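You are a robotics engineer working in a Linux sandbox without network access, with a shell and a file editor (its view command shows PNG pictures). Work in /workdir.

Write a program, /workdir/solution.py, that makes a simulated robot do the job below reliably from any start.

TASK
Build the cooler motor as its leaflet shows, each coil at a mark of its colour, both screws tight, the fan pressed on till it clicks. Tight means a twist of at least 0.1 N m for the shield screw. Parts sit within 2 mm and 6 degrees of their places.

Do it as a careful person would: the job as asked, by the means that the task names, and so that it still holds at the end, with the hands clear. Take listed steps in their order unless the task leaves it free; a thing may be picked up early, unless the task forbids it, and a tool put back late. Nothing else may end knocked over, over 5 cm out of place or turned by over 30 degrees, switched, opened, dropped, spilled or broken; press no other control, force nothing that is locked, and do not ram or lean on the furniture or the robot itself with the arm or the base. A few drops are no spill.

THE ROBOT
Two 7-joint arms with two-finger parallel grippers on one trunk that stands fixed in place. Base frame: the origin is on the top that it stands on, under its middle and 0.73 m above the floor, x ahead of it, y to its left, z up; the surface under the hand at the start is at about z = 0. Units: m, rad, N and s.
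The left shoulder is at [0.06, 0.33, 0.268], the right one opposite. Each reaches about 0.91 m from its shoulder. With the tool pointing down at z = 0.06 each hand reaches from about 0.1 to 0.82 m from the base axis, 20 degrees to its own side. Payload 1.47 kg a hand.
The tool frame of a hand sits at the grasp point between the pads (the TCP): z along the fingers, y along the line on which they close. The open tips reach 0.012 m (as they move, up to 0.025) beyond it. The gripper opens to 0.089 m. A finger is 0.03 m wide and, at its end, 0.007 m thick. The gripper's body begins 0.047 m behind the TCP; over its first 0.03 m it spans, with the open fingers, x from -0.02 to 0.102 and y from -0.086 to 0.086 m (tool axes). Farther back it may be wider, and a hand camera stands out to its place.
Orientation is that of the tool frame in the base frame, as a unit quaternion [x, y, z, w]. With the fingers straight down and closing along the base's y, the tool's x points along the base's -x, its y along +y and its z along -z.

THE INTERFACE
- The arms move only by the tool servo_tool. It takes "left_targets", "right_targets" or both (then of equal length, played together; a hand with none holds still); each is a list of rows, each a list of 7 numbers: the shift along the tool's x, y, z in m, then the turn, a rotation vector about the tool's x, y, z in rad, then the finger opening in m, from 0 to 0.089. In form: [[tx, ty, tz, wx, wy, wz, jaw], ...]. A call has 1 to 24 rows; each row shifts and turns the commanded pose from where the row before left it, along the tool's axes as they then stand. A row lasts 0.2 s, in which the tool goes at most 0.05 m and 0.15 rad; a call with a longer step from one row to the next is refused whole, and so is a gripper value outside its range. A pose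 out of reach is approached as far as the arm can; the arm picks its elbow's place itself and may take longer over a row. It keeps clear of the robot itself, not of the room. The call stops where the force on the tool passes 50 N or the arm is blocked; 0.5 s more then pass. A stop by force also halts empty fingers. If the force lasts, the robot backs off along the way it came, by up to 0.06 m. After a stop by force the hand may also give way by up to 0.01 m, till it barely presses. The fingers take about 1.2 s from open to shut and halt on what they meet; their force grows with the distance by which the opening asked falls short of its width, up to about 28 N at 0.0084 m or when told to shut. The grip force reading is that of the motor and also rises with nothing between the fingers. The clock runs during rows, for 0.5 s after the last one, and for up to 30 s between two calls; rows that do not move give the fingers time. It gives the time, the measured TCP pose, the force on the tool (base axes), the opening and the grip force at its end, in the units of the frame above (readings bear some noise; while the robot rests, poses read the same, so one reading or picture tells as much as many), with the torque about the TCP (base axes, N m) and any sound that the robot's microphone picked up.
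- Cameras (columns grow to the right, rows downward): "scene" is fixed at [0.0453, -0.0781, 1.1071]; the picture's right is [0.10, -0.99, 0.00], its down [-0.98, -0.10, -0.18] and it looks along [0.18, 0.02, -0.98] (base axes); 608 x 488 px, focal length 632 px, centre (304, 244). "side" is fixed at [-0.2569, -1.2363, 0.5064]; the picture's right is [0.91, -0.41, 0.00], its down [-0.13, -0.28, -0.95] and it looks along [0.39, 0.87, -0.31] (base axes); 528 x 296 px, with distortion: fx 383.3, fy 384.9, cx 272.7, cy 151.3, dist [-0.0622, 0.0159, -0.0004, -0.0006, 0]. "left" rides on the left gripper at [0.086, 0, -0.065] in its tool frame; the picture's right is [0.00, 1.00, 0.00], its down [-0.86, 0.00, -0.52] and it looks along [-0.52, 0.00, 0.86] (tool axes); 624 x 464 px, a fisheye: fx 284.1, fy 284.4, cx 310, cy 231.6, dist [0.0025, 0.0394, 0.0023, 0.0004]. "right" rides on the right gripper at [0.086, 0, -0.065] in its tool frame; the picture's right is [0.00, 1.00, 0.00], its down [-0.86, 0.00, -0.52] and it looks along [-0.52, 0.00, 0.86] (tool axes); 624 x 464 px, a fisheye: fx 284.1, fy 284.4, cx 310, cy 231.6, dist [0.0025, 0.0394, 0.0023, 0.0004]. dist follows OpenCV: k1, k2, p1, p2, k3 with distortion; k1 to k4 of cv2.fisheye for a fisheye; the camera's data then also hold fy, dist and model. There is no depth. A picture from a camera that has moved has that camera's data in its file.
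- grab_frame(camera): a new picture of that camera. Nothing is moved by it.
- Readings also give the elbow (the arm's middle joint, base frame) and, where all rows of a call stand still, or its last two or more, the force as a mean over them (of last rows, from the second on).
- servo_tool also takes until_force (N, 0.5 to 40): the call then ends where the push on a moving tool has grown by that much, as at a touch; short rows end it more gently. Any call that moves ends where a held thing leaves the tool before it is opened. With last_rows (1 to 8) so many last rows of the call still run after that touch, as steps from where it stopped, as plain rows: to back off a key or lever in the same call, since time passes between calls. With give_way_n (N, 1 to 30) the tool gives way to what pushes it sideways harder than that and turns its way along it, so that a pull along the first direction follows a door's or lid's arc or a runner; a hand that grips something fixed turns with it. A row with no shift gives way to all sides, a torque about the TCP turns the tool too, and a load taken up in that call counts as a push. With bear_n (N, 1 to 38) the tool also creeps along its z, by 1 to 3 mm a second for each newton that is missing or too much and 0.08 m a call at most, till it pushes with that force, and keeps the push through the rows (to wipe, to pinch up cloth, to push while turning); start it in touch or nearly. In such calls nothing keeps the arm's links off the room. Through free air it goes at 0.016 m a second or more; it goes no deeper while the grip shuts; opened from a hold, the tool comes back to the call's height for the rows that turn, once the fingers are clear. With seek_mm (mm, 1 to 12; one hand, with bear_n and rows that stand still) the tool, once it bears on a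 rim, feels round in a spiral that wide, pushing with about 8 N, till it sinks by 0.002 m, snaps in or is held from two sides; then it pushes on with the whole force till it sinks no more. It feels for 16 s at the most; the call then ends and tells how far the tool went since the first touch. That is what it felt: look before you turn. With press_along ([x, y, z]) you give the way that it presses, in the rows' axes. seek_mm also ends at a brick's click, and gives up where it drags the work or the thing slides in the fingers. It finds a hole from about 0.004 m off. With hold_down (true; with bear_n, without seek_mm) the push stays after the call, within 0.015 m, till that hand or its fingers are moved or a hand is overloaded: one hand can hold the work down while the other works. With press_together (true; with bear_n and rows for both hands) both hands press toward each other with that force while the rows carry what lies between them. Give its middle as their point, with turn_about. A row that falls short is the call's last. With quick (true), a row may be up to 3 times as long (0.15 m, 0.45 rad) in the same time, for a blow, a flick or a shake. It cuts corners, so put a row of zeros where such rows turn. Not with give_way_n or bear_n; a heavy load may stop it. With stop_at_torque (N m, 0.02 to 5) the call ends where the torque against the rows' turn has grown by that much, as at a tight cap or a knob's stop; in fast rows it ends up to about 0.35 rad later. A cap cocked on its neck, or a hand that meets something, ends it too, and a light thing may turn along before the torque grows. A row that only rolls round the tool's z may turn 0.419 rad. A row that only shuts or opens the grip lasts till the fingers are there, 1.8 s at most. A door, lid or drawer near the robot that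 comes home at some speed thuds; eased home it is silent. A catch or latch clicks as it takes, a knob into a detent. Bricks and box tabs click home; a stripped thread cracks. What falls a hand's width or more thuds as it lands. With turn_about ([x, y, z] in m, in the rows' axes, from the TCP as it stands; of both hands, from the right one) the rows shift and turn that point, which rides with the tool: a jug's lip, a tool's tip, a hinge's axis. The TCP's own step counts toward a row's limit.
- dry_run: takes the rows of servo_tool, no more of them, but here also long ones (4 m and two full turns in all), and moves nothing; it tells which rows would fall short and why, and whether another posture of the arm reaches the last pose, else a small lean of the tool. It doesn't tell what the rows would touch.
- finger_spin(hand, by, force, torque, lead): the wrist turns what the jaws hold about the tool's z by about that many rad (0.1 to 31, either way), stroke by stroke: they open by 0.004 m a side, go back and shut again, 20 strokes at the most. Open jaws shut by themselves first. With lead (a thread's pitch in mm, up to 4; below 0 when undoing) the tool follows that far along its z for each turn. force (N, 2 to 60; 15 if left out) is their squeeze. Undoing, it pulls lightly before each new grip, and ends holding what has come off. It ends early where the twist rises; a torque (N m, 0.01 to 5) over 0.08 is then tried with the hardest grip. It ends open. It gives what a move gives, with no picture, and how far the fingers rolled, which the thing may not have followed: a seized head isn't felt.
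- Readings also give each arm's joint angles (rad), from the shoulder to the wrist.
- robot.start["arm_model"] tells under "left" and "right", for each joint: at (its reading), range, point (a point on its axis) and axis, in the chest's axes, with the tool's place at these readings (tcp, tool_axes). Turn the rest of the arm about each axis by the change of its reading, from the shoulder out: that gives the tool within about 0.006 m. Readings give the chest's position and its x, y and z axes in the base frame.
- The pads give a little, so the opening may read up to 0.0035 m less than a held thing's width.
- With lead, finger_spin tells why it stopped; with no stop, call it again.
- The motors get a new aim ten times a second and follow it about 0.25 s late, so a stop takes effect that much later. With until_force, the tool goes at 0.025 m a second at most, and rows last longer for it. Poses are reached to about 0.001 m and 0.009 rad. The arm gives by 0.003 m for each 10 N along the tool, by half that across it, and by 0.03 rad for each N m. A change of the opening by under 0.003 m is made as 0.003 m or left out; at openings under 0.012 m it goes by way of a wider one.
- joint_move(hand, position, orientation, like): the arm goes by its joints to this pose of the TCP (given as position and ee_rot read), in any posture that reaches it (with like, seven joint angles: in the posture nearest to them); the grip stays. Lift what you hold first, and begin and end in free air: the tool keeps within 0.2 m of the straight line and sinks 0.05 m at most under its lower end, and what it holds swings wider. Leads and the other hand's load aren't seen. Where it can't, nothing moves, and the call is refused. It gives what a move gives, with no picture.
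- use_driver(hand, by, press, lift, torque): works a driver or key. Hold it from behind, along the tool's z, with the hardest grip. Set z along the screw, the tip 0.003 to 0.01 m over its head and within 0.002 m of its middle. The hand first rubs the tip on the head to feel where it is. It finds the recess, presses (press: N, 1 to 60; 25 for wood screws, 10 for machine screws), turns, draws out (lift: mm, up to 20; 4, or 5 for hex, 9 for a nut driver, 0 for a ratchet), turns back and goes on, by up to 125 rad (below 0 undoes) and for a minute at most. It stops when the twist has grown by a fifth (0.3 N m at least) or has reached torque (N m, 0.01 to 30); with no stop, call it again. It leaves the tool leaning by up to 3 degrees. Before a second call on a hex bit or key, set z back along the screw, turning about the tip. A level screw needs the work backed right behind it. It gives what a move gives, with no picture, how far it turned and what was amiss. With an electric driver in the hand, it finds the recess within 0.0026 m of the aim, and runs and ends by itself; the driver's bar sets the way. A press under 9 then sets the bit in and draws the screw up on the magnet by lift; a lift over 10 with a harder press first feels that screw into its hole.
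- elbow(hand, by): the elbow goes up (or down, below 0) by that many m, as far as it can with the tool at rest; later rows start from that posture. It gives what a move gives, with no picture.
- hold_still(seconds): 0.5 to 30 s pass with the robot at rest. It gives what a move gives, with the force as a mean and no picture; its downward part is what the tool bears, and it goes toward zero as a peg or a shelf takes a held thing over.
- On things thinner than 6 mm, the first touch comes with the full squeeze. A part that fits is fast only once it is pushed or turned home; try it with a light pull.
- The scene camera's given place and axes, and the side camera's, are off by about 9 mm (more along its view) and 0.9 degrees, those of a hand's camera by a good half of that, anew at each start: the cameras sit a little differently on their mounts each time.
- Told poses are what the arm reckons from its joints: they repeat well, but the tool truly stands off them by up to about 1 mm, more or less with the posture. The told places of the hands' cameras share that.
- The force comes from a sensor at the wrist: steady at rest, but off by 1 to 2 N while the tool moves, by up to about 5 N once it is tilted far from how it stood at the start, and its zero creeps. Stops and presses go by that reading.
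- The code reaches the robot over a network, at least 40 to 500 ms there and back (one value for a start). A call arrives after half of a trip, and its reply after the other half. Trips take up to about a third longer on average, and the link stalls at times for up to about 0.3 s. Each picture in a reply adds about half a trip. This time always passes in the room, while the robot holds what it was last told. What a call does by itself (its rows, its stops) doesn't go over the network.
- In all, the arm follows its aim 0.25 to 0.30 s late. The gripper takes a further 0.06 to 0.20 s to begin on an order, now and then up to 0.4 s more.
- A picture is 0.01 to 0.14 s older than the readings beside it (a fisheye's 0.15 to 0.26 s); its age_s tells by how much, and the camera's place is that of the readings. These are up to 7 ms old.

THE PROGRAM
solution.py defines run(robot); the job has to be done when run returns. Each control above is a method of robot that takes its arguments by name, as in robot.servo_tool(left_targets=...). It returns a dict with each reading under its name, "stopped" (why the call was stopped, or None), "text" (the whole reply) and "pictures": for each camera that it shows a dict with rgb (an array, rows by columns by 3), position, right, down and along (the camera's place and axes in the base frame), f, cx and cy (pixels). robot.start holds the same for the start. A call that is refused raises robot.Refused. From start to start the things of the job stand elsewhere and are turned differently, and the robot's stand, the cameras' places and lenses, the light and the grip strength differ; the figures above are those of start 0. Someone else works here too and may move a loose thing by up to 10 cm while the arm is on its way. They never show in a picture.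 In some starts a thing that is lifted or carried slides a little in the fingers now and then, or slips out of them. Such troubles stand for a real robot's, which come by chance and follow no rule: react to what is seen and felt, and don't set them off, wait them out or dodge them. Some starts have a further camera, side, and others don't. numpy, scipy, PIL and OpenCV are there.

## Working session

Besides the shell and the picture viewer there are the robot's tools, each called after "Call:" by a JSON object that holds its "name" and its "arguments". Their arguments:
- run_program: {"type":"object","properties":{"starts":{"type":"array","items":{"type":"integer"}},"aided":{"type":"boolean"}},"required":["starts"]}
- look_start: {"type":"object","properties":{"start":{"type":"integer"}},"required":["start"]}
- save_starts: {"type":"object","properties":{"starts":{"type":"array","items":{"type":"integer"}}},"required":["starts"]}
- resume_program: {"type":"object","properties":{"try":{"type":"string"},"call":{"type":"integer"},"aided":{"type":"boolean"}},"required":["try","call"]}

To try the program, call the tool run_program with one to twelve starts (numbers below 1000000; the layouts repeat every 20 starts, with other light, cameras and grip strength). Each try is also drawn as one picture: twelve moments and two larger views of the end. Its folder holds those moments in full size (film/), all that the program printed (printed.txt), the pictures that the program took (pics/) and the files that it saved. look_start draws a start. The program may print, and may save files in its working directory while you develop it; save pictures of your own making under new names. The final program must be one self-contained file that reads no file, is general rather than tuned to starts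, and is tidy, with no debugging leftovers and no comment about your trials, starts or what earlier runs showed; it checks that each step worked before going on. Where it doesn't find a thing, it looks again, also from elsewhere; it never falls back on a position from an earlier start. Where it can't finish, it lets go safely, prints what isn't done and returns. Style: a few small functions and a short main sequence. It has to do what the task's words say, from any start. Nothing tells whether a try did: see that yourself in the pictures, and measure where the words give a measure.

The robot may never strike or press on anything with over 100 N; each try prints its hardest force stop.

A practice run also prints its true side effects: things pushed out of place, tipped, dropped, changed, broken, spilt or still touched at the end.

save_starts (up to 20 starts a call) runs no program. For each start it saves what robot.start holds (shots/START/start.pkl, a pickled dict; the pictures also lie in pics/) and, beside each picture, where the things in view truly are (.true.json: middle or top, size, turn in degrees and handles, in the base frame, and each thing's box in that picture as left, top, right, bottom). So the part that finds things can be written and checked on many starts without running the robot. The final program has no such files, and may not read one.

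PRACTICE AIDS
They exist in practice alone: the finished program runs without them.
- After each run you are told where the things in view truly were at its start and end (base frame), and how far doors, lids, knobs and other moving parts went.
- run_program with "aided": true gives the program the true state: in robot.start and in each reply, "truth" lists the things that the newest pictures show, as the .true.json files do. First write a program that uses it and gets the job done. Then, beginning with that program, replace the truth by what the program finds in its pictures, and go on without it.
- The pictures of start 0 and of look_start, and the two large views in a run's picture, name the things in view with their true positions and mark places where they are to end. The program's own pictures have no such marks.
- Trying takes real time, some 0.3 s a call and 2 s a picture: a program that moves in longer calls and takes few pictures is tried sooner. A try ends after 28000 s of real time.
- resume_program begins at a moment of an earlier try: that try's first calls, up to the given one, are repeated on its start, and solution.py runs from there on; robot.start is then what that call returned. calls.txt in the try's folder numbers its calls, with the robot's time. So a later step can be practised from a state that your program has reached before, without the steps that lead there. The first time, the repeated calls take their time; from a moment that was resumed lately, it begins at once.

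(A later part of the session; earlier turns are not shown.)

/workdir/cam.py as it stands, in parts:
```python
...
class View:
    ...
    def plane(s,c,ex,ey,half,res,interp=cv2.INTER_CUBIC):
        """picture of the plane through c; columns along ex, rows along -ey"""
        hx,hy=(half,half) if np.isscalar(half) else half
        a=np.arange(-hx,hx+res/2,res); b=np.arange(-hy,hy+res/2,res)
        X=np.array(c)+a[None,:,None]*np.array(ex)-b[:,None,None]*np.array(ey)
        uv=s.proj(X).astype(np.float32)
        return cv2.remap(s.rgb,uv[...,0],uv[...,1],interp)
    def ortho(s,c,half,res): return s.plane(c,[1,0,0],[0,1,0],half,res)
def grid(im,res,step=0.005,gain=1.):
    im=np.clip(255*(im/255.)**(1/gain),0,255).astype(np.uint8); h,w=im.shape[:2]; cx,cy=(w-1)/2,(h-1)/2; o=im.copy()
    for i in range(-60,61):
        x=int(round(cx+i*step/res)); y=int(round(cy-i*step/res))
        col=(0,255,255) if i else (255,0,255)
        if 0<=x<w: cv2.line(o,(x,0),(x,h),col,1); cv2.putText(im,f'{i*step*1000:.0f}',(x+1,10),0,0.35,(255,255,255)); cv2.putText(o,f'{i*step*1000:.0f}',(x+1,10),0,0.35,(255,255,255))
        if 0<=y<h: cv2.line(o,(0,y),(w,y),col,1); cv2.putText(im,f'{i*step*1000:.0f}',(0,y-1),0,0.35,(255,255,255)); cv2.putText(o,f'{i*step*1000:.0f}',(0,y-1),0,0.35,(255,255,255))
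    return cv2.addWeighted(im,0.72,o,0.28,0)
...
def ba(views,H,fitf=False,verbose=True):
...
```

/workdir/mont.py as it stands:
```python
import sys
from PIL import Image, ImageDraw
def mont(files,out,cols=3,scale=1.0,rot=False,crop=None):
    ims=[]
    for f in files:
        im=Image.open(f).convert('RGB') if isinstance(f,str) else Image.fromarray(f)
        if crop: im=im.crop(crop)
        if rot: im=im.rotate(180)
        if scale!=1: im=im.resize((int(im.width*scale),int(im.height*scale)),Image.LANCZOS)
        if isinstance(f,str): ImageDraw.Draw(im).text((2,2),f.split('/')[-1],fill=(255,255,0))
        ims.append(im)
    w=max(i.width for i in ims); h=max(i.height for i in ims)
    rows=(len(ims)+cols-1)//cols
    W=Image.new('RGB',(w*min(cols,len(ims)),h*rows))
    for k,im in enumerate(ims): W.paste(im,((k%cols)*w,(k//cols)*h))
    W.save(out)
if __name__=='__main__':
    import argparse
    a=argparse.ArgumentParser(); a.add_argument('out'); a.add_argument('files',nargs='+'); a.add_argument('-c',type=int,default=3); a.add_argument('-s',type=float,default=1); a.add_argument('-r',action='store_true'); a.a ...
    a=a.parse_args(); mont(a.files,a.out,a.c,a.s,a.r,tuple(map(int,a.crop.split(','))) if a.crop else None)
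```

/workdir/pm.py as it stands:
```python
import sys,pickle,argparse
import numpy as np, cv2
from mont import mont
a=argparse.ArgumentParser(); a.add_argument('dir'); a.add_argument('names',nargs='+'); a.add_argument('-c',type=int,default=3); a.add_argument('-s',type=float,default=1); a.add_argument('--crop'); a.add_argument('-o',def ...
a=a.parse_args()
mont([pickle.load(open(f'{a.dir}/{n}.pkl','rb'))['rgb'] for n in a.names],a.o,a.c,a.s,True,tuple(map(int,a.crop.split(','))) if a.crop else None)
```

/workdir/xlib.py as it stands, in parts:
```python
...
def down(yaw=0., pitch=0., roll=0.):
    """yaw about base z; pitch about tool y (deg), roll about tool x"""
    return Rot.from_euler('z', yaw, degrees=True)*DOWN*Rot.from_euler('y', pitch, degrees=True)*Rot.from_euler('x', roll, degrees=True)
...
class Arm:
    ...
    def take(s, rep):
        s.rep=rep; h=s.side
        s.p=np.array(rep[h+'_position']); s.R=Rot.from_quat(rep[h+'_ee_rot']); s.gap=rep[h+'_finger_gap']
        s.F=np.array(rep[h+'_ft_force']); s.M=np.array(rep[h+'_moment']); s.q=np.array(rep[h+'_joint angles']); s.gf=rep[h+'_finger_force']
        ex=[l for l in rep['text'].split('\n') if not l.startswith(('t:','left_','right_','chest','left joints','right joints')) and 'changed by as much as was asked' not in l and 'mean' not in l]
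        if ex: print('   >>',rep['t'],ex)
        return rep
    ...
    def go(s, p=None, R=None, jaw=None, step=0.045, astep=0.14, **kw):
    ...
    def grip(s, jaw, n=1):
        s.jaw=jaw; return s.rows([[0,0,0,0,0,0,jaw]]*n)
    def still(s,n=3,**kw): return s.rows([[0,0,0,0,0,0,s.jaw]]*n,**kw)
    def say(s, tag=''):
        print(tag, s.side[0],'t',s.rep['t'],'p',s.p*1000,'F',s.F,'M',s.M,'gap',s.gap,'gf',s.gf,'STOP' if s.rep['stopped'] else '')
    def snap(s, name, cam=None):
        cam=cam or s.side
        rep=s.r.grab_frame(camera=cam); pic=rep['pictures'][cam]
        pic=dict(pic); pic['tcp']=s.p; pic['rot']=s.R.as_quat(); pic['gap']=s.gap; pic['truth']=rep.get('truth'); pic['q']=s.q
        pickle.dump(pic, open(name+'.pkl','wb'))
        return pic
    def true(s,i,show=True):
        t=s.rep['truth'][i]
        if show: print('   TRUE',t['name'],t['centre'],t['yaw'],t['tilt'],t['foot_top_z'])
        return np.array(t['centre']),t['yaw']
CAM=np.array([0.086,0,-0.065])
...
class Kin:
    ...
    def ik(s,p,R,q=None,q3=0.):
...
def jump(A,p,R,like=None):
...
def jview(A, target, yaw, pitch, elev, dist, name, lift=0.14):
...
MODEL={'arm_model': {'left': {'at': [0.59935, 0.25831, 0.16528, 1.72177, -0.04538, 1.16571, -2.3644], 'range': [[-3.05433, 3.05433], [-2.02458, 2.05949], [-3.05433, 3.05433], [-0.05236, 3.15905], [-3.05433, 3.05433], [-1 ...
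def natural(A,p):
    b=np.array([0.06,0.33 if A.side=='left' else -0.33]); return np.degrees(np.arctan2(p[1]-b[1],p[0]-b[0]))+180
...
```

```bash
cd /workdir; D=$(ls -d runs/* | tail -1); echo $D; grep -v -E '^(at|lifted|over|h[0-9]|o[0-9])' $D/printed.txt | uniq | cut -c1-200 | sed 's/M \[.*\] gap/gap/'; tail -2 $D/calls.txt
```

```text
runs/007_start2
   TRUE blued spring washer [0.24, -0.172, 0.015] -90.0 0 [0.014, 0.016]
gripped l t 51.4 p [ 239.9 -172.    37.5] F [-0.1 -0.1  0.3] gap 0.0252 gf 27.8 
   TRUE blued spring washer [0.24, -0.171, 0.107] -90.0 0 [0.106, 0.108]
touch l t 61.2 p [355.    9.8  35.3] F [-0.1  0.1  0.3] gap 0.0252 gf 27.8 STOP
   TRUE blued spring washer [0.355, 0.01, 0.013] -90.0 0 [0.012, 0.014]
   TRUE blued spring washer [0.355, 0.01, 0.006] -92.0 0 [0.005, 0.007]
   TRUE sealed motor bearing [0.24, -0.227, 0.018] -90.0 0 [0.014, 0.022]
gripped l t 75.2 p [ 239.1 -227.    42.9] F [ 0.  -0.1  0.3] gap 0.0256 gf 28.2 
   TRUE sealed motor bearing [0.24, -0.227, 0.104] -89.0 0 [0.1, 0.108]
touch l t 85.4 p [355.2   9.5  36.2] F [-0.3  0.1  0.4] gap 0.0256 gf 27.9 STOP
   TRUE sealed motor bearing [0.355, 0.01, 0.01] -89.0 0 [0.006, 0.014]
   TRUE sealed motor bearing [0.355, 0.01, 0.011] -89.0 0 [0.007, 0.015]
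   TRUE red pole coil [0.095, 0.012, 0.02] -175.0 0 [0.0, 0.04]
gripped l t 98.7 p [96.5 11.8 58.3] F [-0.1 -0.1 -0.1] gap 0.0 gf 22.4 
   TRUE red pole coil [0.12, -0.063, 0.02] -179.0 0 [0.0, 0.04]
touch l t 109.8 p [355.2  44.2  77.7] F [-0.3 -0.1  0.1] gap 0.0 gf 23.0 
   TRUE red pole coil [0.12, -0.063, 0.02] -179.0 0 [0.0, 0.04]
   TRUE red pole coil [0.201, 0.061, 0.02] 92.0 0 [0.0, 0.04]
gripped l t 125.8 p [200.8  60.1  58.5] F [ 0.  -0.3  0.3] gap 0.0164 gf 28.6 
   TRUE red pole coil [0.201, 0.061, 0.092] 92.0 1 [0.072, 0.112]
touch l t 136.3 p [389.5   9.8  77.2] F [-0.1 -0.3 -0.8] gap 0.0164 gf 28.1 
   TRUE red pole coil [0.391, 0.01, 0.039] 0.0 1 [0.019, 0.059]
   TRUE red pole coil [0.39, 0.009, 0.03] 4.0 0 [0.01, 0.05]
   TRUE red pole coil [0.135, 0.133, 0.02] 54.0 0 [0.0, 0.04]
gripped l t 150.4 p [134.5 132.5  58.5] F [-0.1 -0.2  0.3] gap 0.0164 gf 27.8 
   >> 152.0 ['stopped in row 4 (left hand): the held thing left the tool; the commanded pose is now the measured one']
   TRUE red pole coil [0.166, 0.106, 0.012] 52.0 90 [-0.005, 0.028]
touch l t 161.2 p [320.9  10.1  77.6] F [-0.4 -0.3 -0.1] gap 0.0 gf 22.5 
   TRUE red pole coil [0.166, 0.106, 0.012] 52.0 90 [-0.005, 0.028]
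skip 8
   TRUE yellow pole coil [0.315, 0.139, 0.02] 35.0 0 [0.0, 0.04]
gripped l t 176.7 p [314.  138.3  58.9] F [-0.2 -0.4  0.2] gap 0.0164 gf 27.8 
   TRUE yellow pole coil [0.315, 0.139, 0.092] 35.0 0 [0.072, 0.112]
touch l t 187.1 p [379.4  34.4  77.5] F [-0.4 -0.3 -0.7] gap 0.0164 gf 27.4 
   TRUE yellow pole coil [0.38, 0.036, 0.039] 45.0 0 [0.019, 0.059]
   TRUE yellow pole coil [0.381, 0.035, 0.03] 48.0 0 [0.01, 0.05]
   TRUE yellow pole coil [0.251, 0.21, 0.02] 17.0 0 [0.0, 0.04]
gripped l t 199.8 p [249.4 209.8  58.4] F [-0.1 -0.5  0.2] gap 0.0168 gf 28.0 
   TRUE yellow pole coil [0.251, 0.21, 0.092] 17.0 1 [0.072, 0.113]
touch l t 210.9 p [330.7  34.2  77.9] F [-0.2 -0.7 -0.5] gap 0.0168 gf 27.8 
   TRUE yellow pole coil [0.33, 0.036, 0.04] 135.0 1 [0.019, 0.06]
   TRUE yellow pole coil [0.33, 0.035, 0.03] 135.0 0 [0.01, 0.05]
   TRUE yellow pole coil [0.255, 0.146, 0.02] -119.0 0 [0.0, 0.04]
gripped l t 224.3 p [255.4 146.7  58.3] F [-0.2 -0.5  0.5] gap 0.0164 gf 28.2 
   >> 225.6 ['stopped in row 4 (left hand): the held thing left the tool; the commanded pose is now the measured one']
   TRUE yellow pole coil [0.255, 0.146, 0.02] -119.0 0 [0.0, 0.04]
touch l t 234.1 p [379.2 -14.2  77.7] F [ 0.  -0.1  0.3] gap 0.0 gf 23.0 
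   TRUE yellow pole coil [0.255, 0.146, 0.02] -119.0 0 [0.0, 0.04]
   TRUE yellow pole coil [0.393, 0.289, 0.02] -18.0 0 [0.0, 0.04]
gripped l t 248.7 p [391.8 289.6  58.1] F [ 0.  -0.2  0.2] gap 0.0164 gf 28.4 
   TRUE yellow pole coil [0.393, 0.289, 0.093] -18.0 1 [0.072, 0.113]
touch l t 258.6 p [330.9 -14.2  77. ] F [ 0.3 -0.6 -0.7] gap 0.0164 gf 28.0 
   TRUE yellow pole coil [0.33, -0.015, 0.039] -135.0 1 [0.019, 0.059]
   TRUE yellow pole coil [0.33, -0.015, 0.03] -135.0 0 [0.01, 0.05]
   TRUE cage rotor [0.168, -0.107, 0.042] -63.0 0 [0.0, 0.085]
gripped l t 271.1 p [ 167.8 -106.9   95. ] F [ 0.1 -0.2  0.2] gap 0.0076 gf 28.5 
   TRUE cage rotor [0.168, -0.106, 0.077] -63.0 0 [0.035, 0.119]
touch l t 284.4 p [354.9   9.9 101.8] F [ 0.1 -0.6 -2.2] gap 0.0076 gf 27.5 STOP
   TRUE cage rotor [0.355, 0.01, 0.049] -64.0 0 [0.007, 0.092]
   TRUE cage rotor [0.355, 0.01, 0.049] -64.0 0 [0.007, 0.091]
   TRUE brass rotor spacer [0.227, 0.01, 0.005] 99.0 0 [0.0, 0.009]
gripped l t 305.1 p [226.8  10.1  26.8] F [-0.2 -0.2  0.2] gap 0.016 gf 27.7 
   >> 306.9 ['stopped in row 6 (left hand): the held thing left the tool; the commanded pose is now the measured one']
   TRUE brass rotor spacer [0.225, -0.025, 0.005] -99.0 180 [0.0, 0.009]
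touch l t 314.4 p [355.1  10.3 115.7] F [-0.1 -0.1  0.5] gap 0.0 gf 21.1 STOP
   TRUE brass rotor spacer [0.225, -0.025, 0.005] -99.0 180 [0.0, 0.009]
   >> 333.1 ['the left tool went since the first touch: [0.0017, 0.0008, 0.0]']
seek l t 333.1 p [358.4   9.3 115.6] F [-1.   0.2  7.1] gap 0.0 gf 20.9 
   TRUE brass rotor spacer [0.225, -0.025, 0.005] -99.0 180 [0.0, 0.009]
   TRUE sealed motor bearing [0.24, -0.283, 0.018] -90.0 0 [0.014, 0.022]
gripped l t 348.4 p [ 239.5 -283.    41.8] F [-0.3 -0.1  0.2] gap 0.0256 gf 27.6 
   TRUE sealed motor bearing [0.24, -0.283, 0.106] -90.0 0 [0.102, 0.111]
touch l t 363.9 p [355.2   9.5  72.2] F [-0.2  0.   0.7] gap 0.0256 gf 28.3 STOP
   TRUE sealed motor bearing [0.355, 0.01, 0.048] -90.0 0 [0.044, 0.053]
   TRUE sealed motor bearing [0.355, 0.01, 0.048] -89.0 0 [0.044, 0.052]
   TRUE upper motor shield [0.435, 0.175, 0.013] -10.0 0 [0.0, 0.026]
gripped l t 384.2 p [435.  174.9  45.9] F [-0.1  0.   0.1] gap 0.038 gf 27.2 
   TRUE upper motor shield [0.435, 0.175, 0.097] -10.0 0 [0.084, 0.11]
touch l t 399.5 p [355.7   9.8  87.6] F [-0.2  0.   0.3] gap 0.038 gf 27.1 STOP
   TRUE upper motor shield [0.355, 0.01, 0.055] -90.0 0 [0.042, 0.068]
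326 416.0 s grab_frame
327 418.1 s servo_tool
```

```bash
cd /workdir
python3 pm.py runs/007_start2 o0 o1 o2 o3 o4 held2 held4 over4 in9 held10 over12 over13 -c 4 --crop 132,40,492,400 -s 1.25
```

```text
(no output)
```

View /workdir/v/a.jpg

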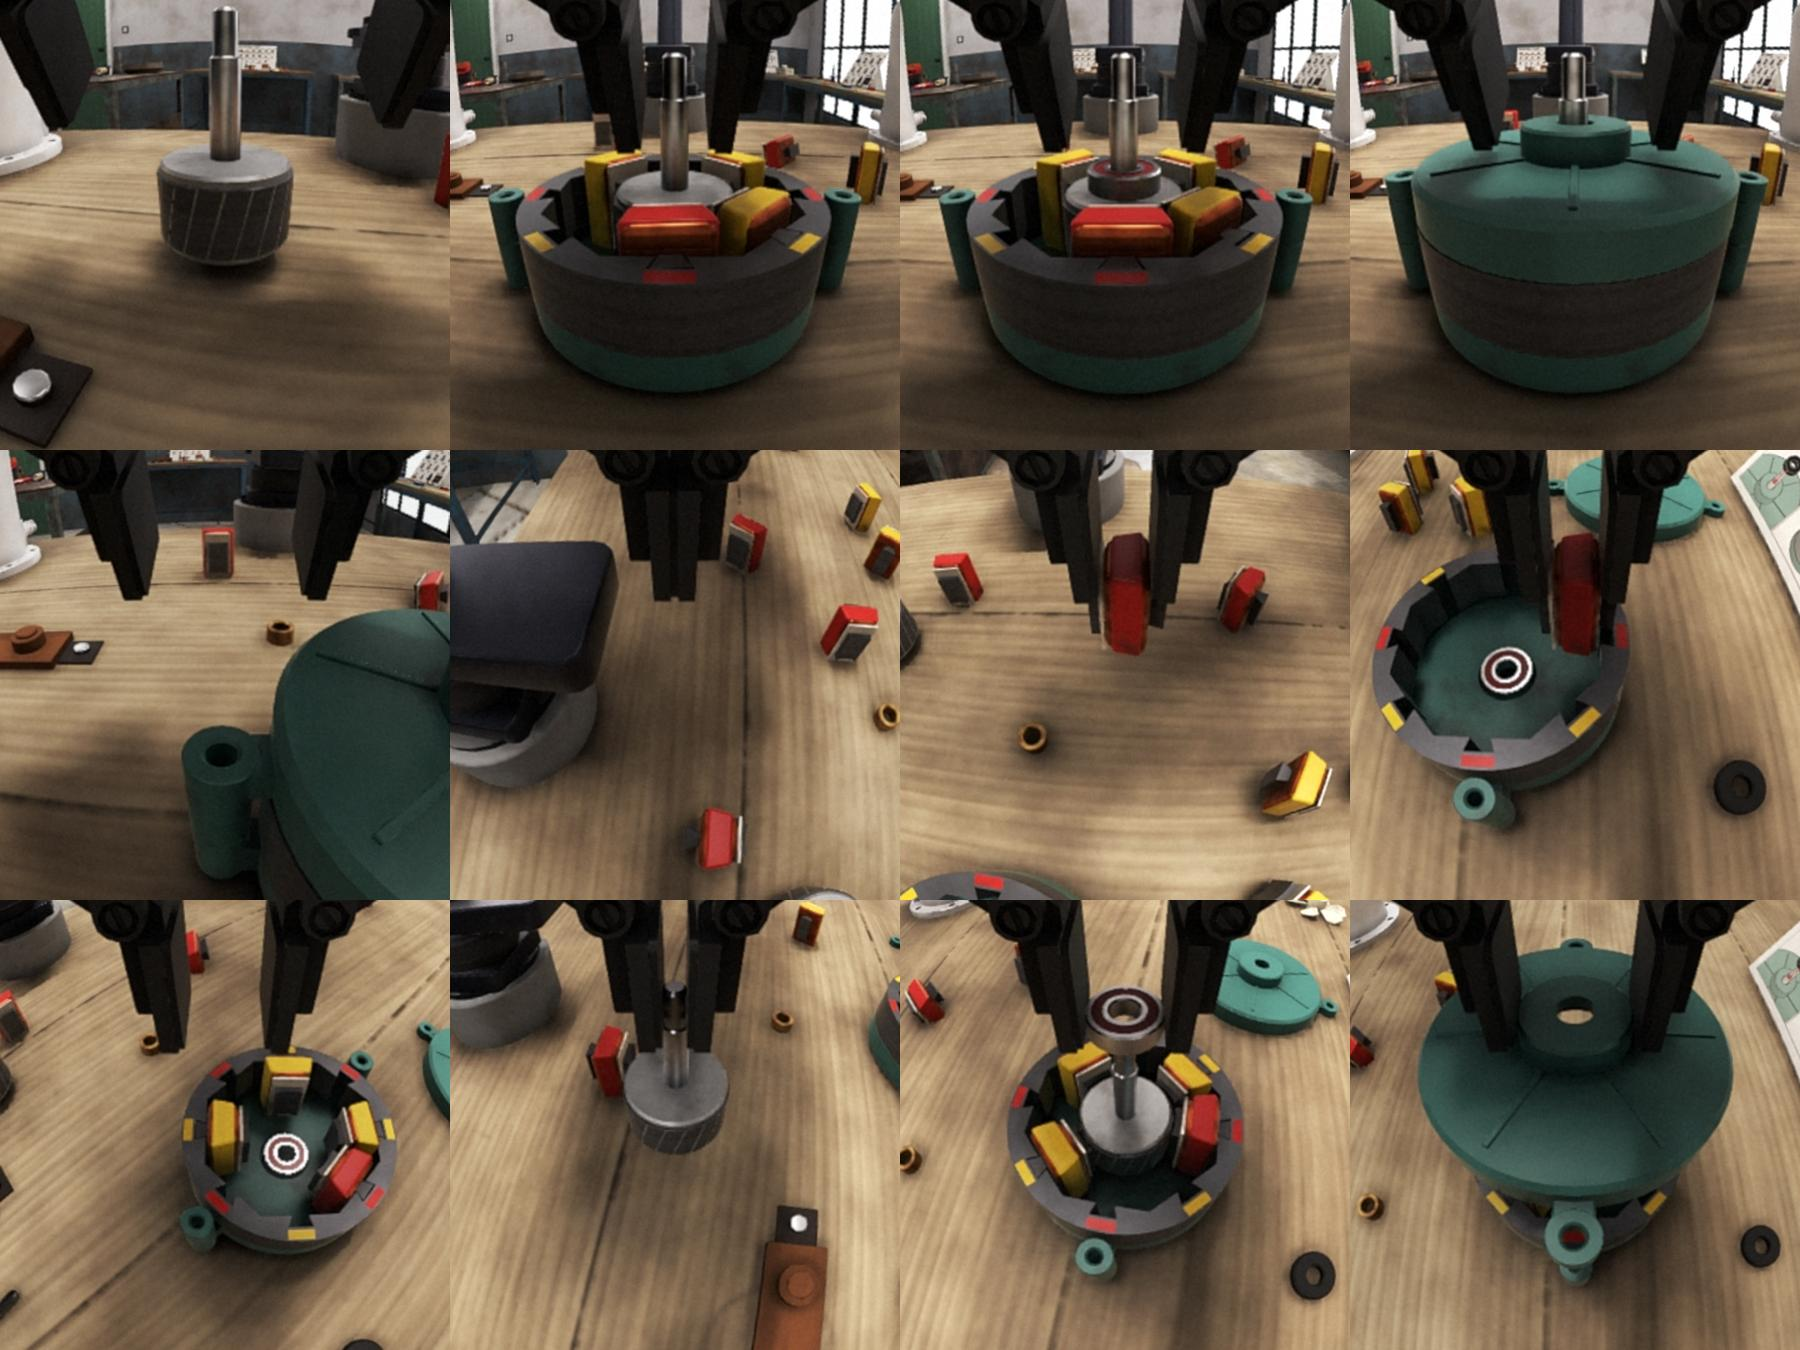

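```bash
cd /workdir; cat > t5.py <<'E'
from cam import *
from mont import mont
D='runs/007_start2/'
V={n:View(D+n+'.pkl') for n in 'h0 h1 h2 h3 h4 h5'.split()}
x=ba(list(V.values()),[0.355,0.01,0.042]); d=x[5:]
V={n:View(D+n+'.pkl',d) for n in 'o0 o1 o2 o3 o4 pre13'.split()}
ex,ey,ez=np.eye(3); C=np.array([x[0],x[1],0]); r=0.0002
a=np.radians(100); e2=np.array([np.cos(a),np.sin(a),0])
ims=[V['o0'].plane(np.array([0.168,-0.107,0.045]),e2,ez,0.05,r),V['o3'].plane(C+0.05*ez+0.03*ey,ey,ez,0.05,r),V['o2'].plane(C+0.05*ez+0.03*ey,ey,ez,0.05,r)]
d0=np.array([-.0023,.0052,-.0115,.005,-.0014,-.0061])
W={n:View('runs/003_start0/'+n+'.pkl',d0) for n in 'f0 f1 f2 s0 s1'.split()}
ims+=[W['f0'].ortho([0.40,0.30,0.008],0.05,r),W['f1'].plane([0.40,0.30,0.0],ex,ez,0.05,r),W['f2'].ortho([0.40,0.30,0.02],0.05,r)]
mont([grid(i,r,gain=1.6) for i in ims],'v/a.jpg',3)
E
python3 t5.py
```

```text
x [ 0.3551  0.0101  0.0416  0.0012  0.0529 -0.0016 -0.0019  0.0072 -0.0025  0.008  -0.0037] n 41 rms 0.6825394377534187 sd [0.0315 0.0285 0.221  0.9675 0.045  0.1787 0.1603 0.2209 0.9625 1.6073 0.749 ]
0 5 [ 0.0856 -0.1511] [0.1266 0.1834]
1 8 [-0.0289 -0.1312] [0.2978 0.2706]
2 5 [-0.0297  0.1118] [0.1489 0.1635]
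3 7 [-0.1838  0.0642] [0.2565 0.2919]
4 8 [-0.793  -0.0223] [1.6903 0.4686]
5 8 [0.4916 0.1393] [0.4692 0.3921]
```

View /workdir/v/a.jpg

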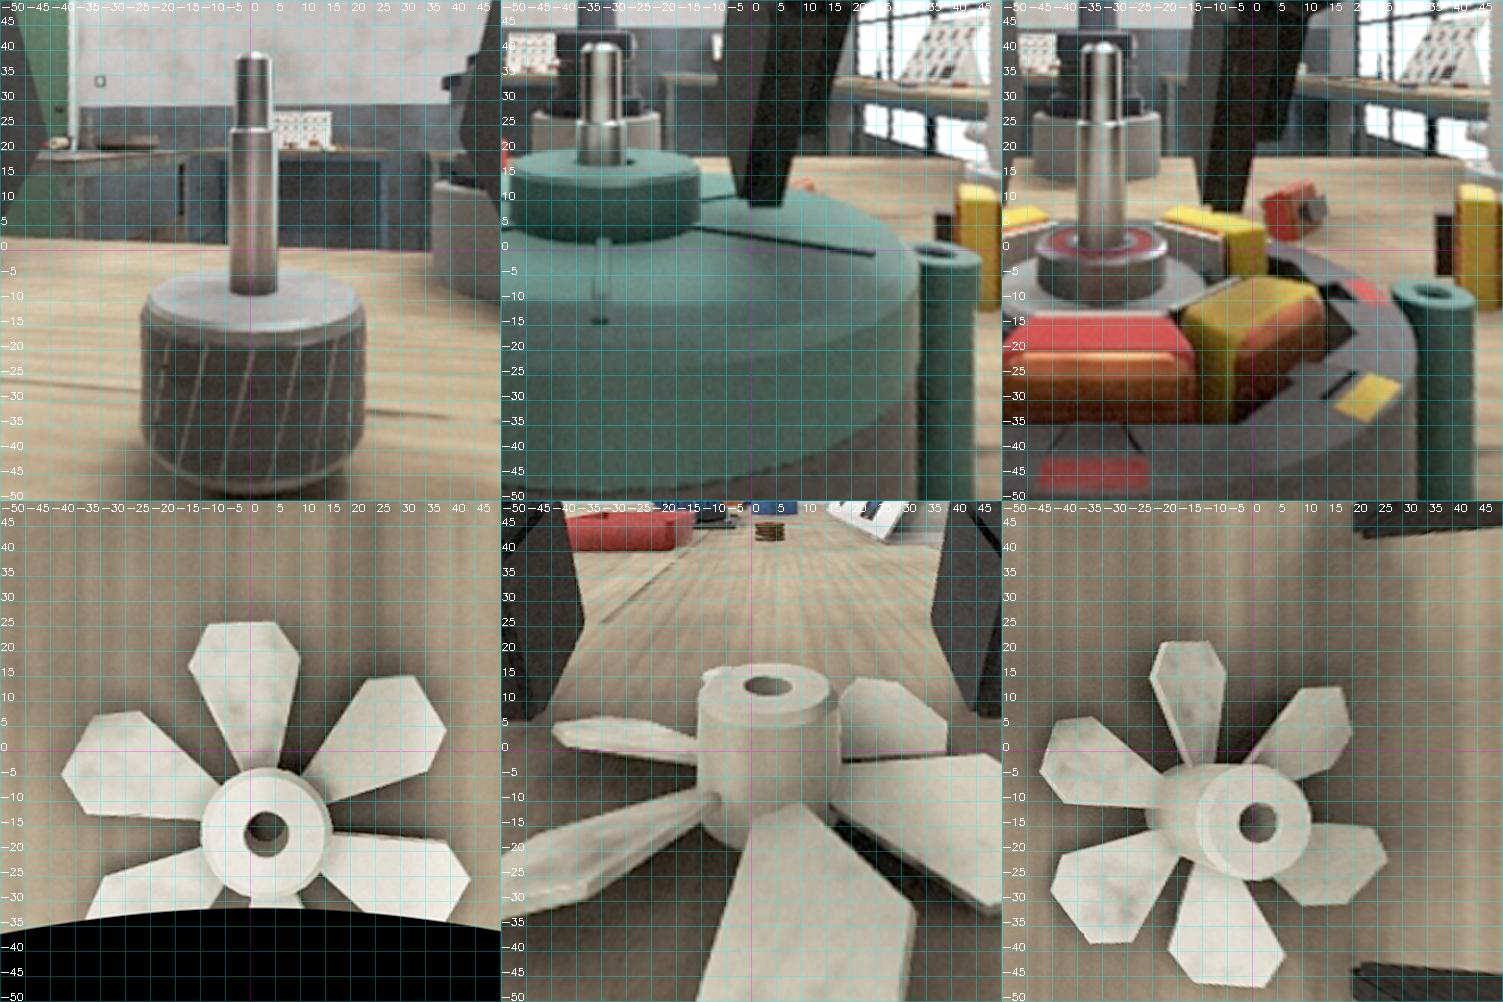

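```bash
cd /workdir
cat > e7.py <<'E'
def survey(A,sg):
    for k,(x,y) in enumerate(((0.28,0.60),(0.46,0.46),(0.33,0.33),(0.45,0.16),(0.24,0.12))):
        if jump(A,np.array([x,sg*y,0.26]),down(180,15)): A.snap(f'{A.side[0]}s{k}')
    jump(A,np.array([0.30,sg*0.45,0.22]),down(180))
def calib(A,H):
    n=natural(A,H)
    for k,(yaw,pitch,el,dist) in enumerate(((0,0,65,0.2),(0,0,65,0.125),(135,0,65,0.125),(67,0,75,0.15),(-67,0,60,0.125),(-135,0,65,0.125),(0,20,85,0.14),(0,-20,40,0.14))):
        R=down(n+yaw,pitch); e=np.radians(el); y=np.radians(n+yaw)
        c=np.array([*H,0.042])+dist*np.array([-np.cos(e)*np.cos(y),-np.cos(e)*np.sin(y),np.sin(e)])
        p=c-R.apply(CAM); p[2]=max(p[2],0.125)
        if jump(A,p,R): A.snap(f'{A.side[0]}c{k}')
    jump(A,np.array([0.30,0.45 if A.side=='left' else -0.45,0.22]),down(180))
def above(A,c,name,h=0.2):
    Y=natural(A,c); R=down(Y); y=np.radians(Y)
    p=np.array([c[0]-0.04*np.cos(y),c[1]-0.04*np.sin(y),h])-R.apply(CAM)
    if jump(A,p,R): A.snap(name)
def run(robot):
    L=Arm(robot,'left'); R=Arm(robot,'right')
    W,_=L.true(0); H=W[:2]+[0.115,0.182]
    jump(R,np.array([0.30,-0.45,0.28]),down(180)); survey(L,1); survey(R,-1)
    calib(L,H); calib(R,H)
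    above(R,W+[0.12,-0.16,0],'drv'); above(R,W+[0.14,-0.2,0],'drv2',0.16); above(R,L.true(15)[0],'scr',0.15); above(R,W+[0.17,0.03,0],'scr2',0.15)
    jump(R,np.array([0.30,-0.45,0.28]),down(180))
    above(L,W+[0.163,0.557,0],'fan')
E
cat xlib.py e7.py > solution.py
```

```text
(no output)
```

Call:
{"name": "run_program", "arguments": {"starts": [2], "aided": true}}

```text
start 2: the program ran to its end; ended at 101 s after 68 calls; force stops 0; side effects: none; picture: runs/008_start2/film.png
truly, at the start (base frame, m): blued spring washer middle [0.24, -0.172, 0.015], turned -90.0 degrees; sealed motor bearing middle [0.24, -0.227, 0.018], turned -90.0 degrees; red pole coil middle [0.095, 0.012, 0.02], turned -175.0 degrees; yellow pole coil middle [0.315, 0.139, 0.02], turned 35.0 degrees; red pole coil middle [0.201, 0.061, 0.02], turned 92.0 degrees; yellow pole coil middle [0.251, 0.21, 0.02], turned 17.0 degrees; red pole coil middle [0.135, 0.133, 0.02], turned 54.0 degrees; yellow pole coil middle [0.255, 0.146, 0.02], turned -119.0 degrees; red pole coil middle [0.204, 0.364, 0.02], turned -127.0 degrees; yellow pole coil middle [0.393, 0.289, 0.02], turned -18.0 degrees; cage rotor middle [0.168, -0.107, 0.042], turned -63.0 degrees; brass rotor spacer middle [0.227, 0.01, 0.005], turned 99.0 degrees; sealed motor bearing middle [0.24, -0.283, 0.018], turned -90.0 degrees; upper motor shield middle [0.435, 0.175, 0.013], turned -10.0 degrees; black water slinger middle [0.466, -0.048, 0.003], turned -112.0 degrees; shield screw middle [0.498, -0.203, 0.004], turned 91.0 degrees
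truly, at the end (base frame, m): blued spring washer middle [0.24, -0.172, 0.015], turned -90.0 degrees; sealed motor bearing middle [0.24, -0.227, 0.018], turned -90.0 degrees; red pole coil middle [0.095, 0.012, 0.02], turned -175.0 degrees; yellow pole coil middle [0.315, 0.139, 0.02], turned 35.0 degrees; red pole coil middle [0.201, 0.061, 0.02], turned 92.0 degrees; yellow pole coil middle [0.251, 0.21, 0.02], turned 17.0 degrees; red pole coil middle [0.135, 0.133, 0.02], turned 54.0 degrees; yellow pole coil middle [0.255, 0.146, 0.02], turned -119.0 degrees; red pole coil middle [0.204, 0.364, 0.02], turned -127.0 degrees; yellow pole coil middle [0.393, 0.289, 0.02], turned -18.0 degrees; cage rotor middle [0.168, -0.107, 0.042], turned -63.0 degrees; brass rotor spacer middle [0.227, 0.01, 0.005], turned 99.0 degrees; sealed motor bearing middle [0.24, -0.283, 0.018], turned -90.0 degrees; upper motor shield middle [0.435, 0.175, 0.013], turned -10.0 degrees; black water slinger middle [0.466, -0.048, 0.003], turned -112.0 degrees; shield screw middle [0.498, -0.203, 0.004], turned 91.0 degrees
   TRUE blued spring washer [0.24, -0.172, 0.015] -90.0 0 [0.014, 0.016]
   TRUE shield screw [0.498, -0.203, 0.004] 91.0 81 [-0.004, 0.012]
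```

```bash
cd /workdir; cat > t6.py <<'E'
from cam import *
from mont import mont
import glob
D='runs/008_start2/'
d={}
for s in 'lr':
    V=[View(f) for f in sorted(glob.glob(D+s+'c?.pkl'))]
    d[s]=ba(V,[0.355,0.01,0.042])[5:]
print(d)
r=0.0002
ims=[grid(View(D+'drv.pkl',d['r']).plane([0.36,-0.29,0.013],[0,-1,0],[1,0,0],(0.15,0.05),r),r,0.01,1.5)]
ims.append(np.hstack([grid(View(D+'scr.pkl',d['r']).plane([0.498,-0.203,0.005],[0,-1,0],[1,0,0],0.05,r),r,0.01,1.5),grid(View(D+'scr2.pkl',d['r']).plane([0.40,-0.15,0.005],[0,-1,0],[1,0,0],0.05,r),r,0.01,1.5),grid(View(D+'fan.pkl',d['l']).plane([0.403,0.385,0.022],[0,-1,0],[1,0,0],0.05,r),r,0.01,1.5)]))
mont(ims,'v/a.jpg',1)
E
python3 t6.py
```

```text
x [ 0.3551  0.01    0.0411 -0.0083  0.0527 -0.0012 -0.0023  0.0079 -0.0034  0.0035  0.0039] n 62 rms 0.35630699494506785 sd [0.0334 0.0353 0.1871 2.7147 0.1714 0.2501 0.3251 0.5052 1.5648 1.6376 2.6023]
0 8 [0.2021 0.0632] [0.2054 0.2166]
1 8 [ 0.1559 -0.6093] [0.2247 0.1966]
2 8 [-0.0985 -0.0742] [0.2261 0.233 ]
3 7 [-0.1537  0.136 ] [0.2662 0.1271]
4 7 [-0.0084 -0.2582] [0.287  0.1579]
5 8 [0.1895 0.2494] [0.2567 0.194 ]
6 8 [-0.4714  0.1924] [0.2763 0.3401]
7 8 [0.1133 0.1812] [0.4053 0.3169]
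x [ 0.3539  0.0104  0.0407 -0.0057  0.0526 -0.0025 -0.0034 -0.0027 -0.007  -0.0047  0.009 ] n 54 rms 0.3135557627408934 sd [0.0418 0.041  0.197  2.8558 0.2009 0.2717 0.3607 0.6403 1.5612 1.6719 2.7278]
0 8 [ 0.0301 -0.1047] [0.3555 0.226 ]
1 6 [ 0.2317 -0.2203] [0.164  0.1536]
2 6 [ 0.3815 -0.4542] [0.1202 0.1933]
3 7 [-0.0407  0.3432] [0.0775 0.234 ]
4 6 [0.0037 0.34  ] [0.216  0.2058]
5 8 [-0.2984 -0.1279] [0.2035 0.2263]
6 6 [-0.2125  0.0871] [0.2071 0.1137]
7 7 [-0.0188  0.1585] [0.2015 0.2874]
{'l': array([-0.0012, -0.0023,  0.0079, -0.0034,  0.0035,  0.0039]), 'r': array([-0.0025, -0.0034, -0.0027, -0.007 , -0.0047,  0.009 ])}
```

View /workdir/v/a.jpg

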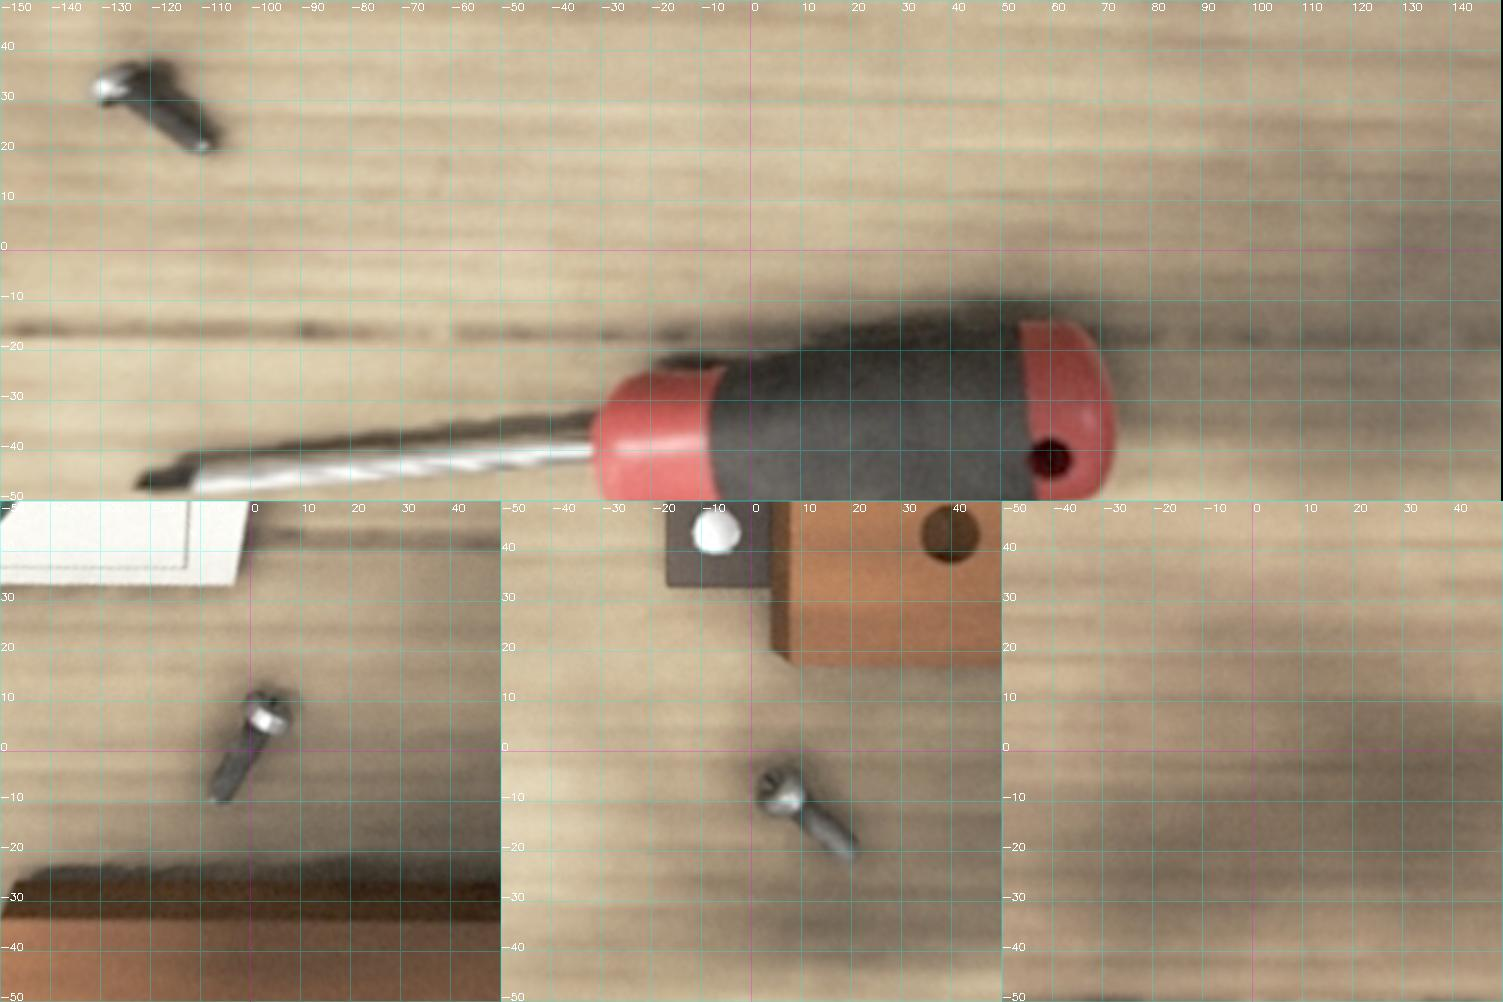

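```bash
cd /workdir; cat > t7.py <<'E'
from cam import *
from mont import mont
import glob
D='runs/008_start2/'
d={'l': np.array([-0.0012, -0.0023,  0.0079, -0.0034,  0.0035,  0.0039]), 'r': np.array([-0.0025, -0.0034, -0.0027, -0.007 , -0.0047,  0.009 ])}
r=0.0002
a=np.array([0.014,-0.194,0]); a/=np.linalg.norm(a); b=np.array([-a[1],a[0],0])
top=grid(View(D+'drv.pkl',d['r']).plane(np.array([0.327,-0.362,0.017])-0.1*a,a,b,(0.15,0.025),r),r,0.01,1.5)
ims=[cv2.resize(View(f).rgb[::-1,::-1],(375,279),interpolation=cv2.INTER_AREA) for f in sorted(glob.glob(D+'?s?.pkl'))]
ims.append(cv2.resize(grid(View(D+'ls1.pkl',d['l']).plane([0.45,0.40,0.022],[0,-1,0],[1,0,0],(0.1,0.075),0.0005),0.0005,0.02,1.5),(375,279)))
ims.append(ims[0]*0)
W=np.vstack([top[:,:1500]]+[np.hstack(ims[i*4:i*4+4]) for i in range(3)])
mont([W],'v/a.jpg',1)
E
python3 t7.py
```

```text
(no output)
```

View /workdir/v/a.jpg

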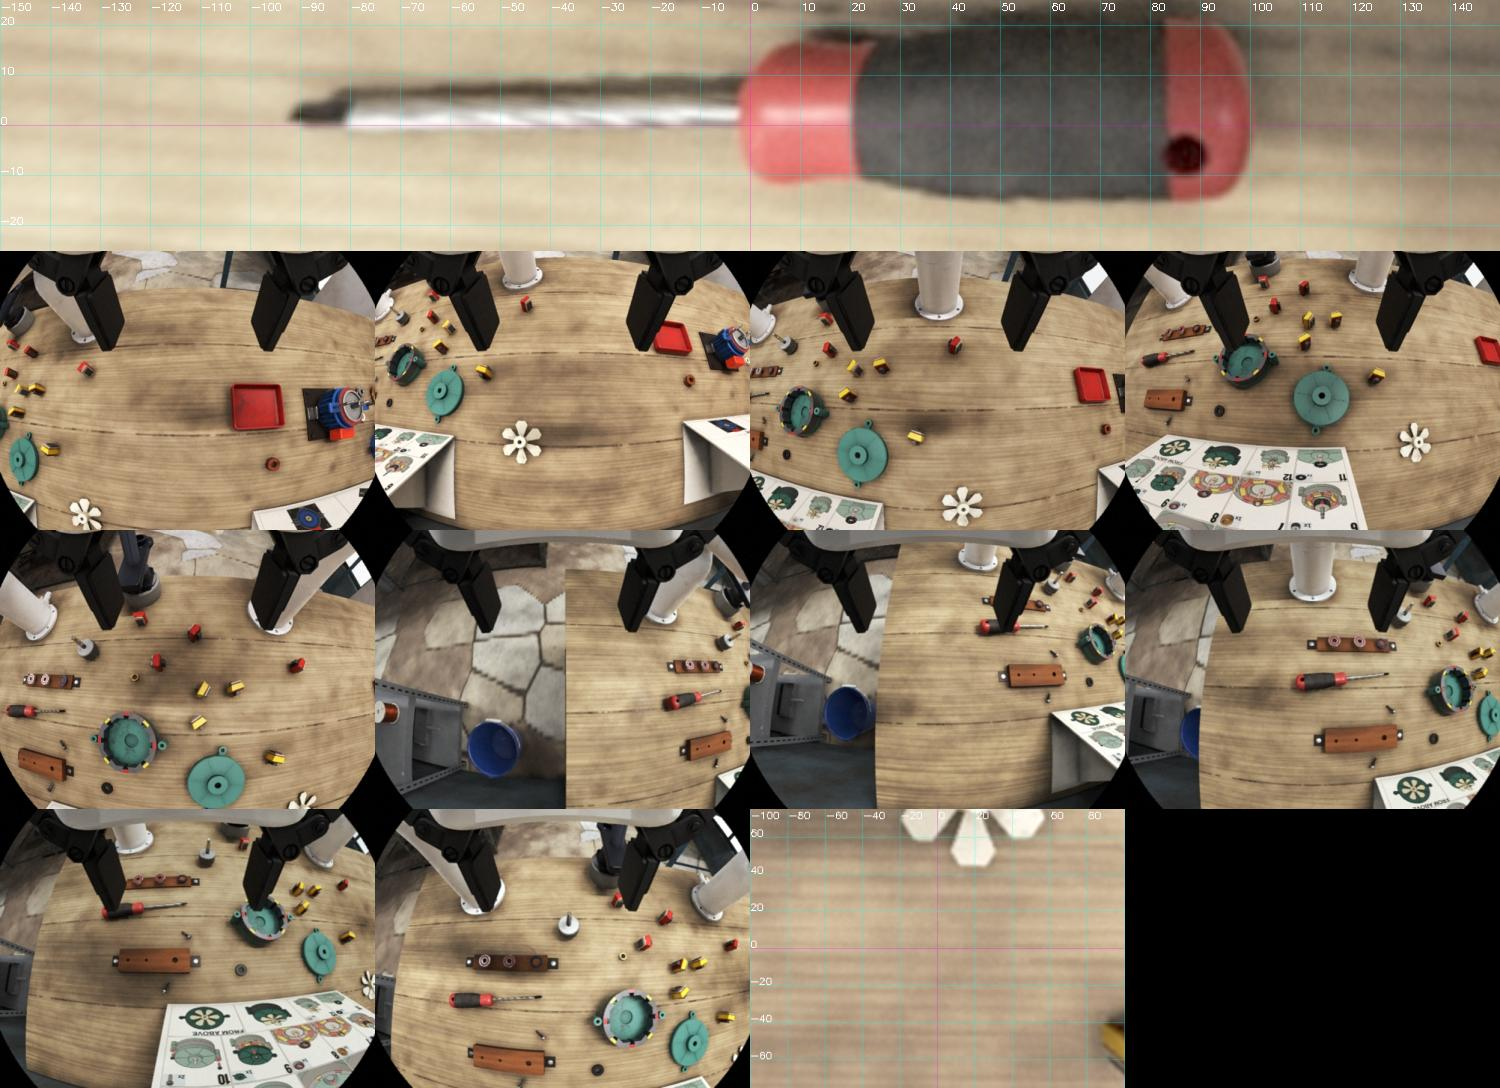

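```bash
cd /workdir
cat >> xlib.py <<'E'
def best_like(A,p,R):
    K=Kin(MODEL,A.side); best=None
    for q3 in (0,0.5,-0.5,1.0,-1.0):
        q,e=K.ik(np.array(p),R,q3=q3)
        if e>1e-3: continue
        m=np.minimum(q-K.rng[:,0],K.rng[:,1]-q)
        if m.min()<0.03: continue
        c=abs(q3)+0.3*abs(q[4])+np.sum(np.maximum(0,0.35-m))*3
        if best is None or c<best[0]: best=(c,q)
    return None if best is None else best[1]
def hop(A,p,R):
    q=best_like(A,p,R)
    if q is None: print('no IK',p); return False
    return jump(A,np.array(p),R,q)
def axes(x,z):
    z=np.array(z,float); z/=np.linalg.norm(z); x=np.array(x,float); x-=z*(x@z); x/=np.linalg.norm(x)
    return Rot.from_matrix(np.array([x,np.cross(z,x),z]).T)
def hdir(a): return np.array([np.cos(np.radians(a)),np.sin(np.radians(a)),0])
UP=np.array([0,0,1.])
E
cat > e8.py <<'E'
def screw(A,c,ang,lug,out,tag):
    a=hdir(ang); head=np.array([*c,0.0053])+0.0098*a; ph=np.radians(50)
    R=axes(UP,-(np.cos(ph)*UP+np.sin(ph)*a)); g=np.array([-0.0116,0,0.0221])
    p=head-R.apply(g)+[0,0,0.0002]
    hop(A,p+[0,0,0.09],R); A.grip(0.022); A.z(p[2]+0.012); A.snap('sp'+tag); A.z(p[2]-0.004,step=0.002,until_force=3); A.say('table'); print(p); A.z(A.cp[2]+0.001); A.grip(0); A.say('grip'); A.snap('sg'+tag)
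    A.z(0.11,step=0.02); A.say('lift'); A.snap('sh'+tag)
    ph=np.radians(31); R=axes(hdir(out),-(np.cos(ph)*UP+np.sin(ph)*hdir(out)))
    p=np.array([*lug,0.078])-R.apply(g)
    hop(A,p+[0,0,0.04],R); A.go(p,R); A.say('over'); A.snap('so'+tag); A.still(1); A.true(15)
    A.z(p[2]-0.025,step=0.0015,until_force=3); A.say('touch'); print('head z',(A.p+A.R.apply(g))[2]); A.true(15); A.snap('st'+tag)
    if (A.p+A.R.apply(g))[2]>0.068:
        A.still(3,bear_n=5,seek_mm=4,press_along=[float(x) for x in A.R.inv().apply(-UP)]); A.say('seek'); print('head z',(A.p+A.R.apply(g))[2]); A.true(15); A.snap('ss'+tag)
    A.grip(0.02); A.true(15); A.z(0.13); A.snap('si'+tag)
def run(robot):
    L=Arm(robot,'left'); R=Arm(robot,'right')
    H=np.array([0.355,0.0103])
    hop(L,[0.3,0.35,0.25],down(180))
    screw(R,[0.4975,-0.2025],-27,H+[-0.001,-0.066],-90,'1')
    screw(R,[0.385,-0.1620],47,H+[-0.001,0.066],90,'2')
    butt=np.array([0.3295,-0.362,0.018]); tip=np.array([0.316,-0.169,0.018]); a=(tip-butt)/np.linalg.norm(tip-butt)
    Rg=axes(a,-UP); p=butt+0.072*a; p[2]=0.028
    hop(R,p+[0,0,0.1],Rg); R.grip(0.05); R.z(0.028,step=0.02); R.grip(0); R.say('driver'); R.snap('dg'); R.z(0.16); R.say('lift'); R.snap('dh')
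    M=np.array([0.33,-0.05,0.26]); s=np.sqrt(.5)
    Rg=axes([0,-s,-s],[0,s,-s]); hop(R,M,Rg); R.say('offer')
    ax=Rg.apply([1,0,0]); b=M+Rg.apply([-0.072,0,0.010])
    Rt=axes([1,0,0],ax); pt=b+0.018*ax
    L.grip(0.055); hop(L,pt-0.08*ax,Rt); L.snap('t0'); L.go(pt,Rt,step=0.01); L.snap('t1'); R.snap('t2'); L.grip(0); L.say('taken'); R.take(L.rep); R.say('giver'); R.grip(0.05); R.go(M-Rg.apply([0,0,0.08])); L.take(R.rep); L.say('held'); L.snap('t3')
    hop(L,[0.30,-0.02,0.30],down(180)); L.snap('t4')
    for k,y in enumerate((90,150)):
        jview(R,[0.30,-0.02,0.13],y,-45,0,0.16,f'tip{k}')
    hop(R,[0.3,-0.4,0.2],down(180))
E
cat xlib.py e8.py > solution.py
```

```text
(no output)
```

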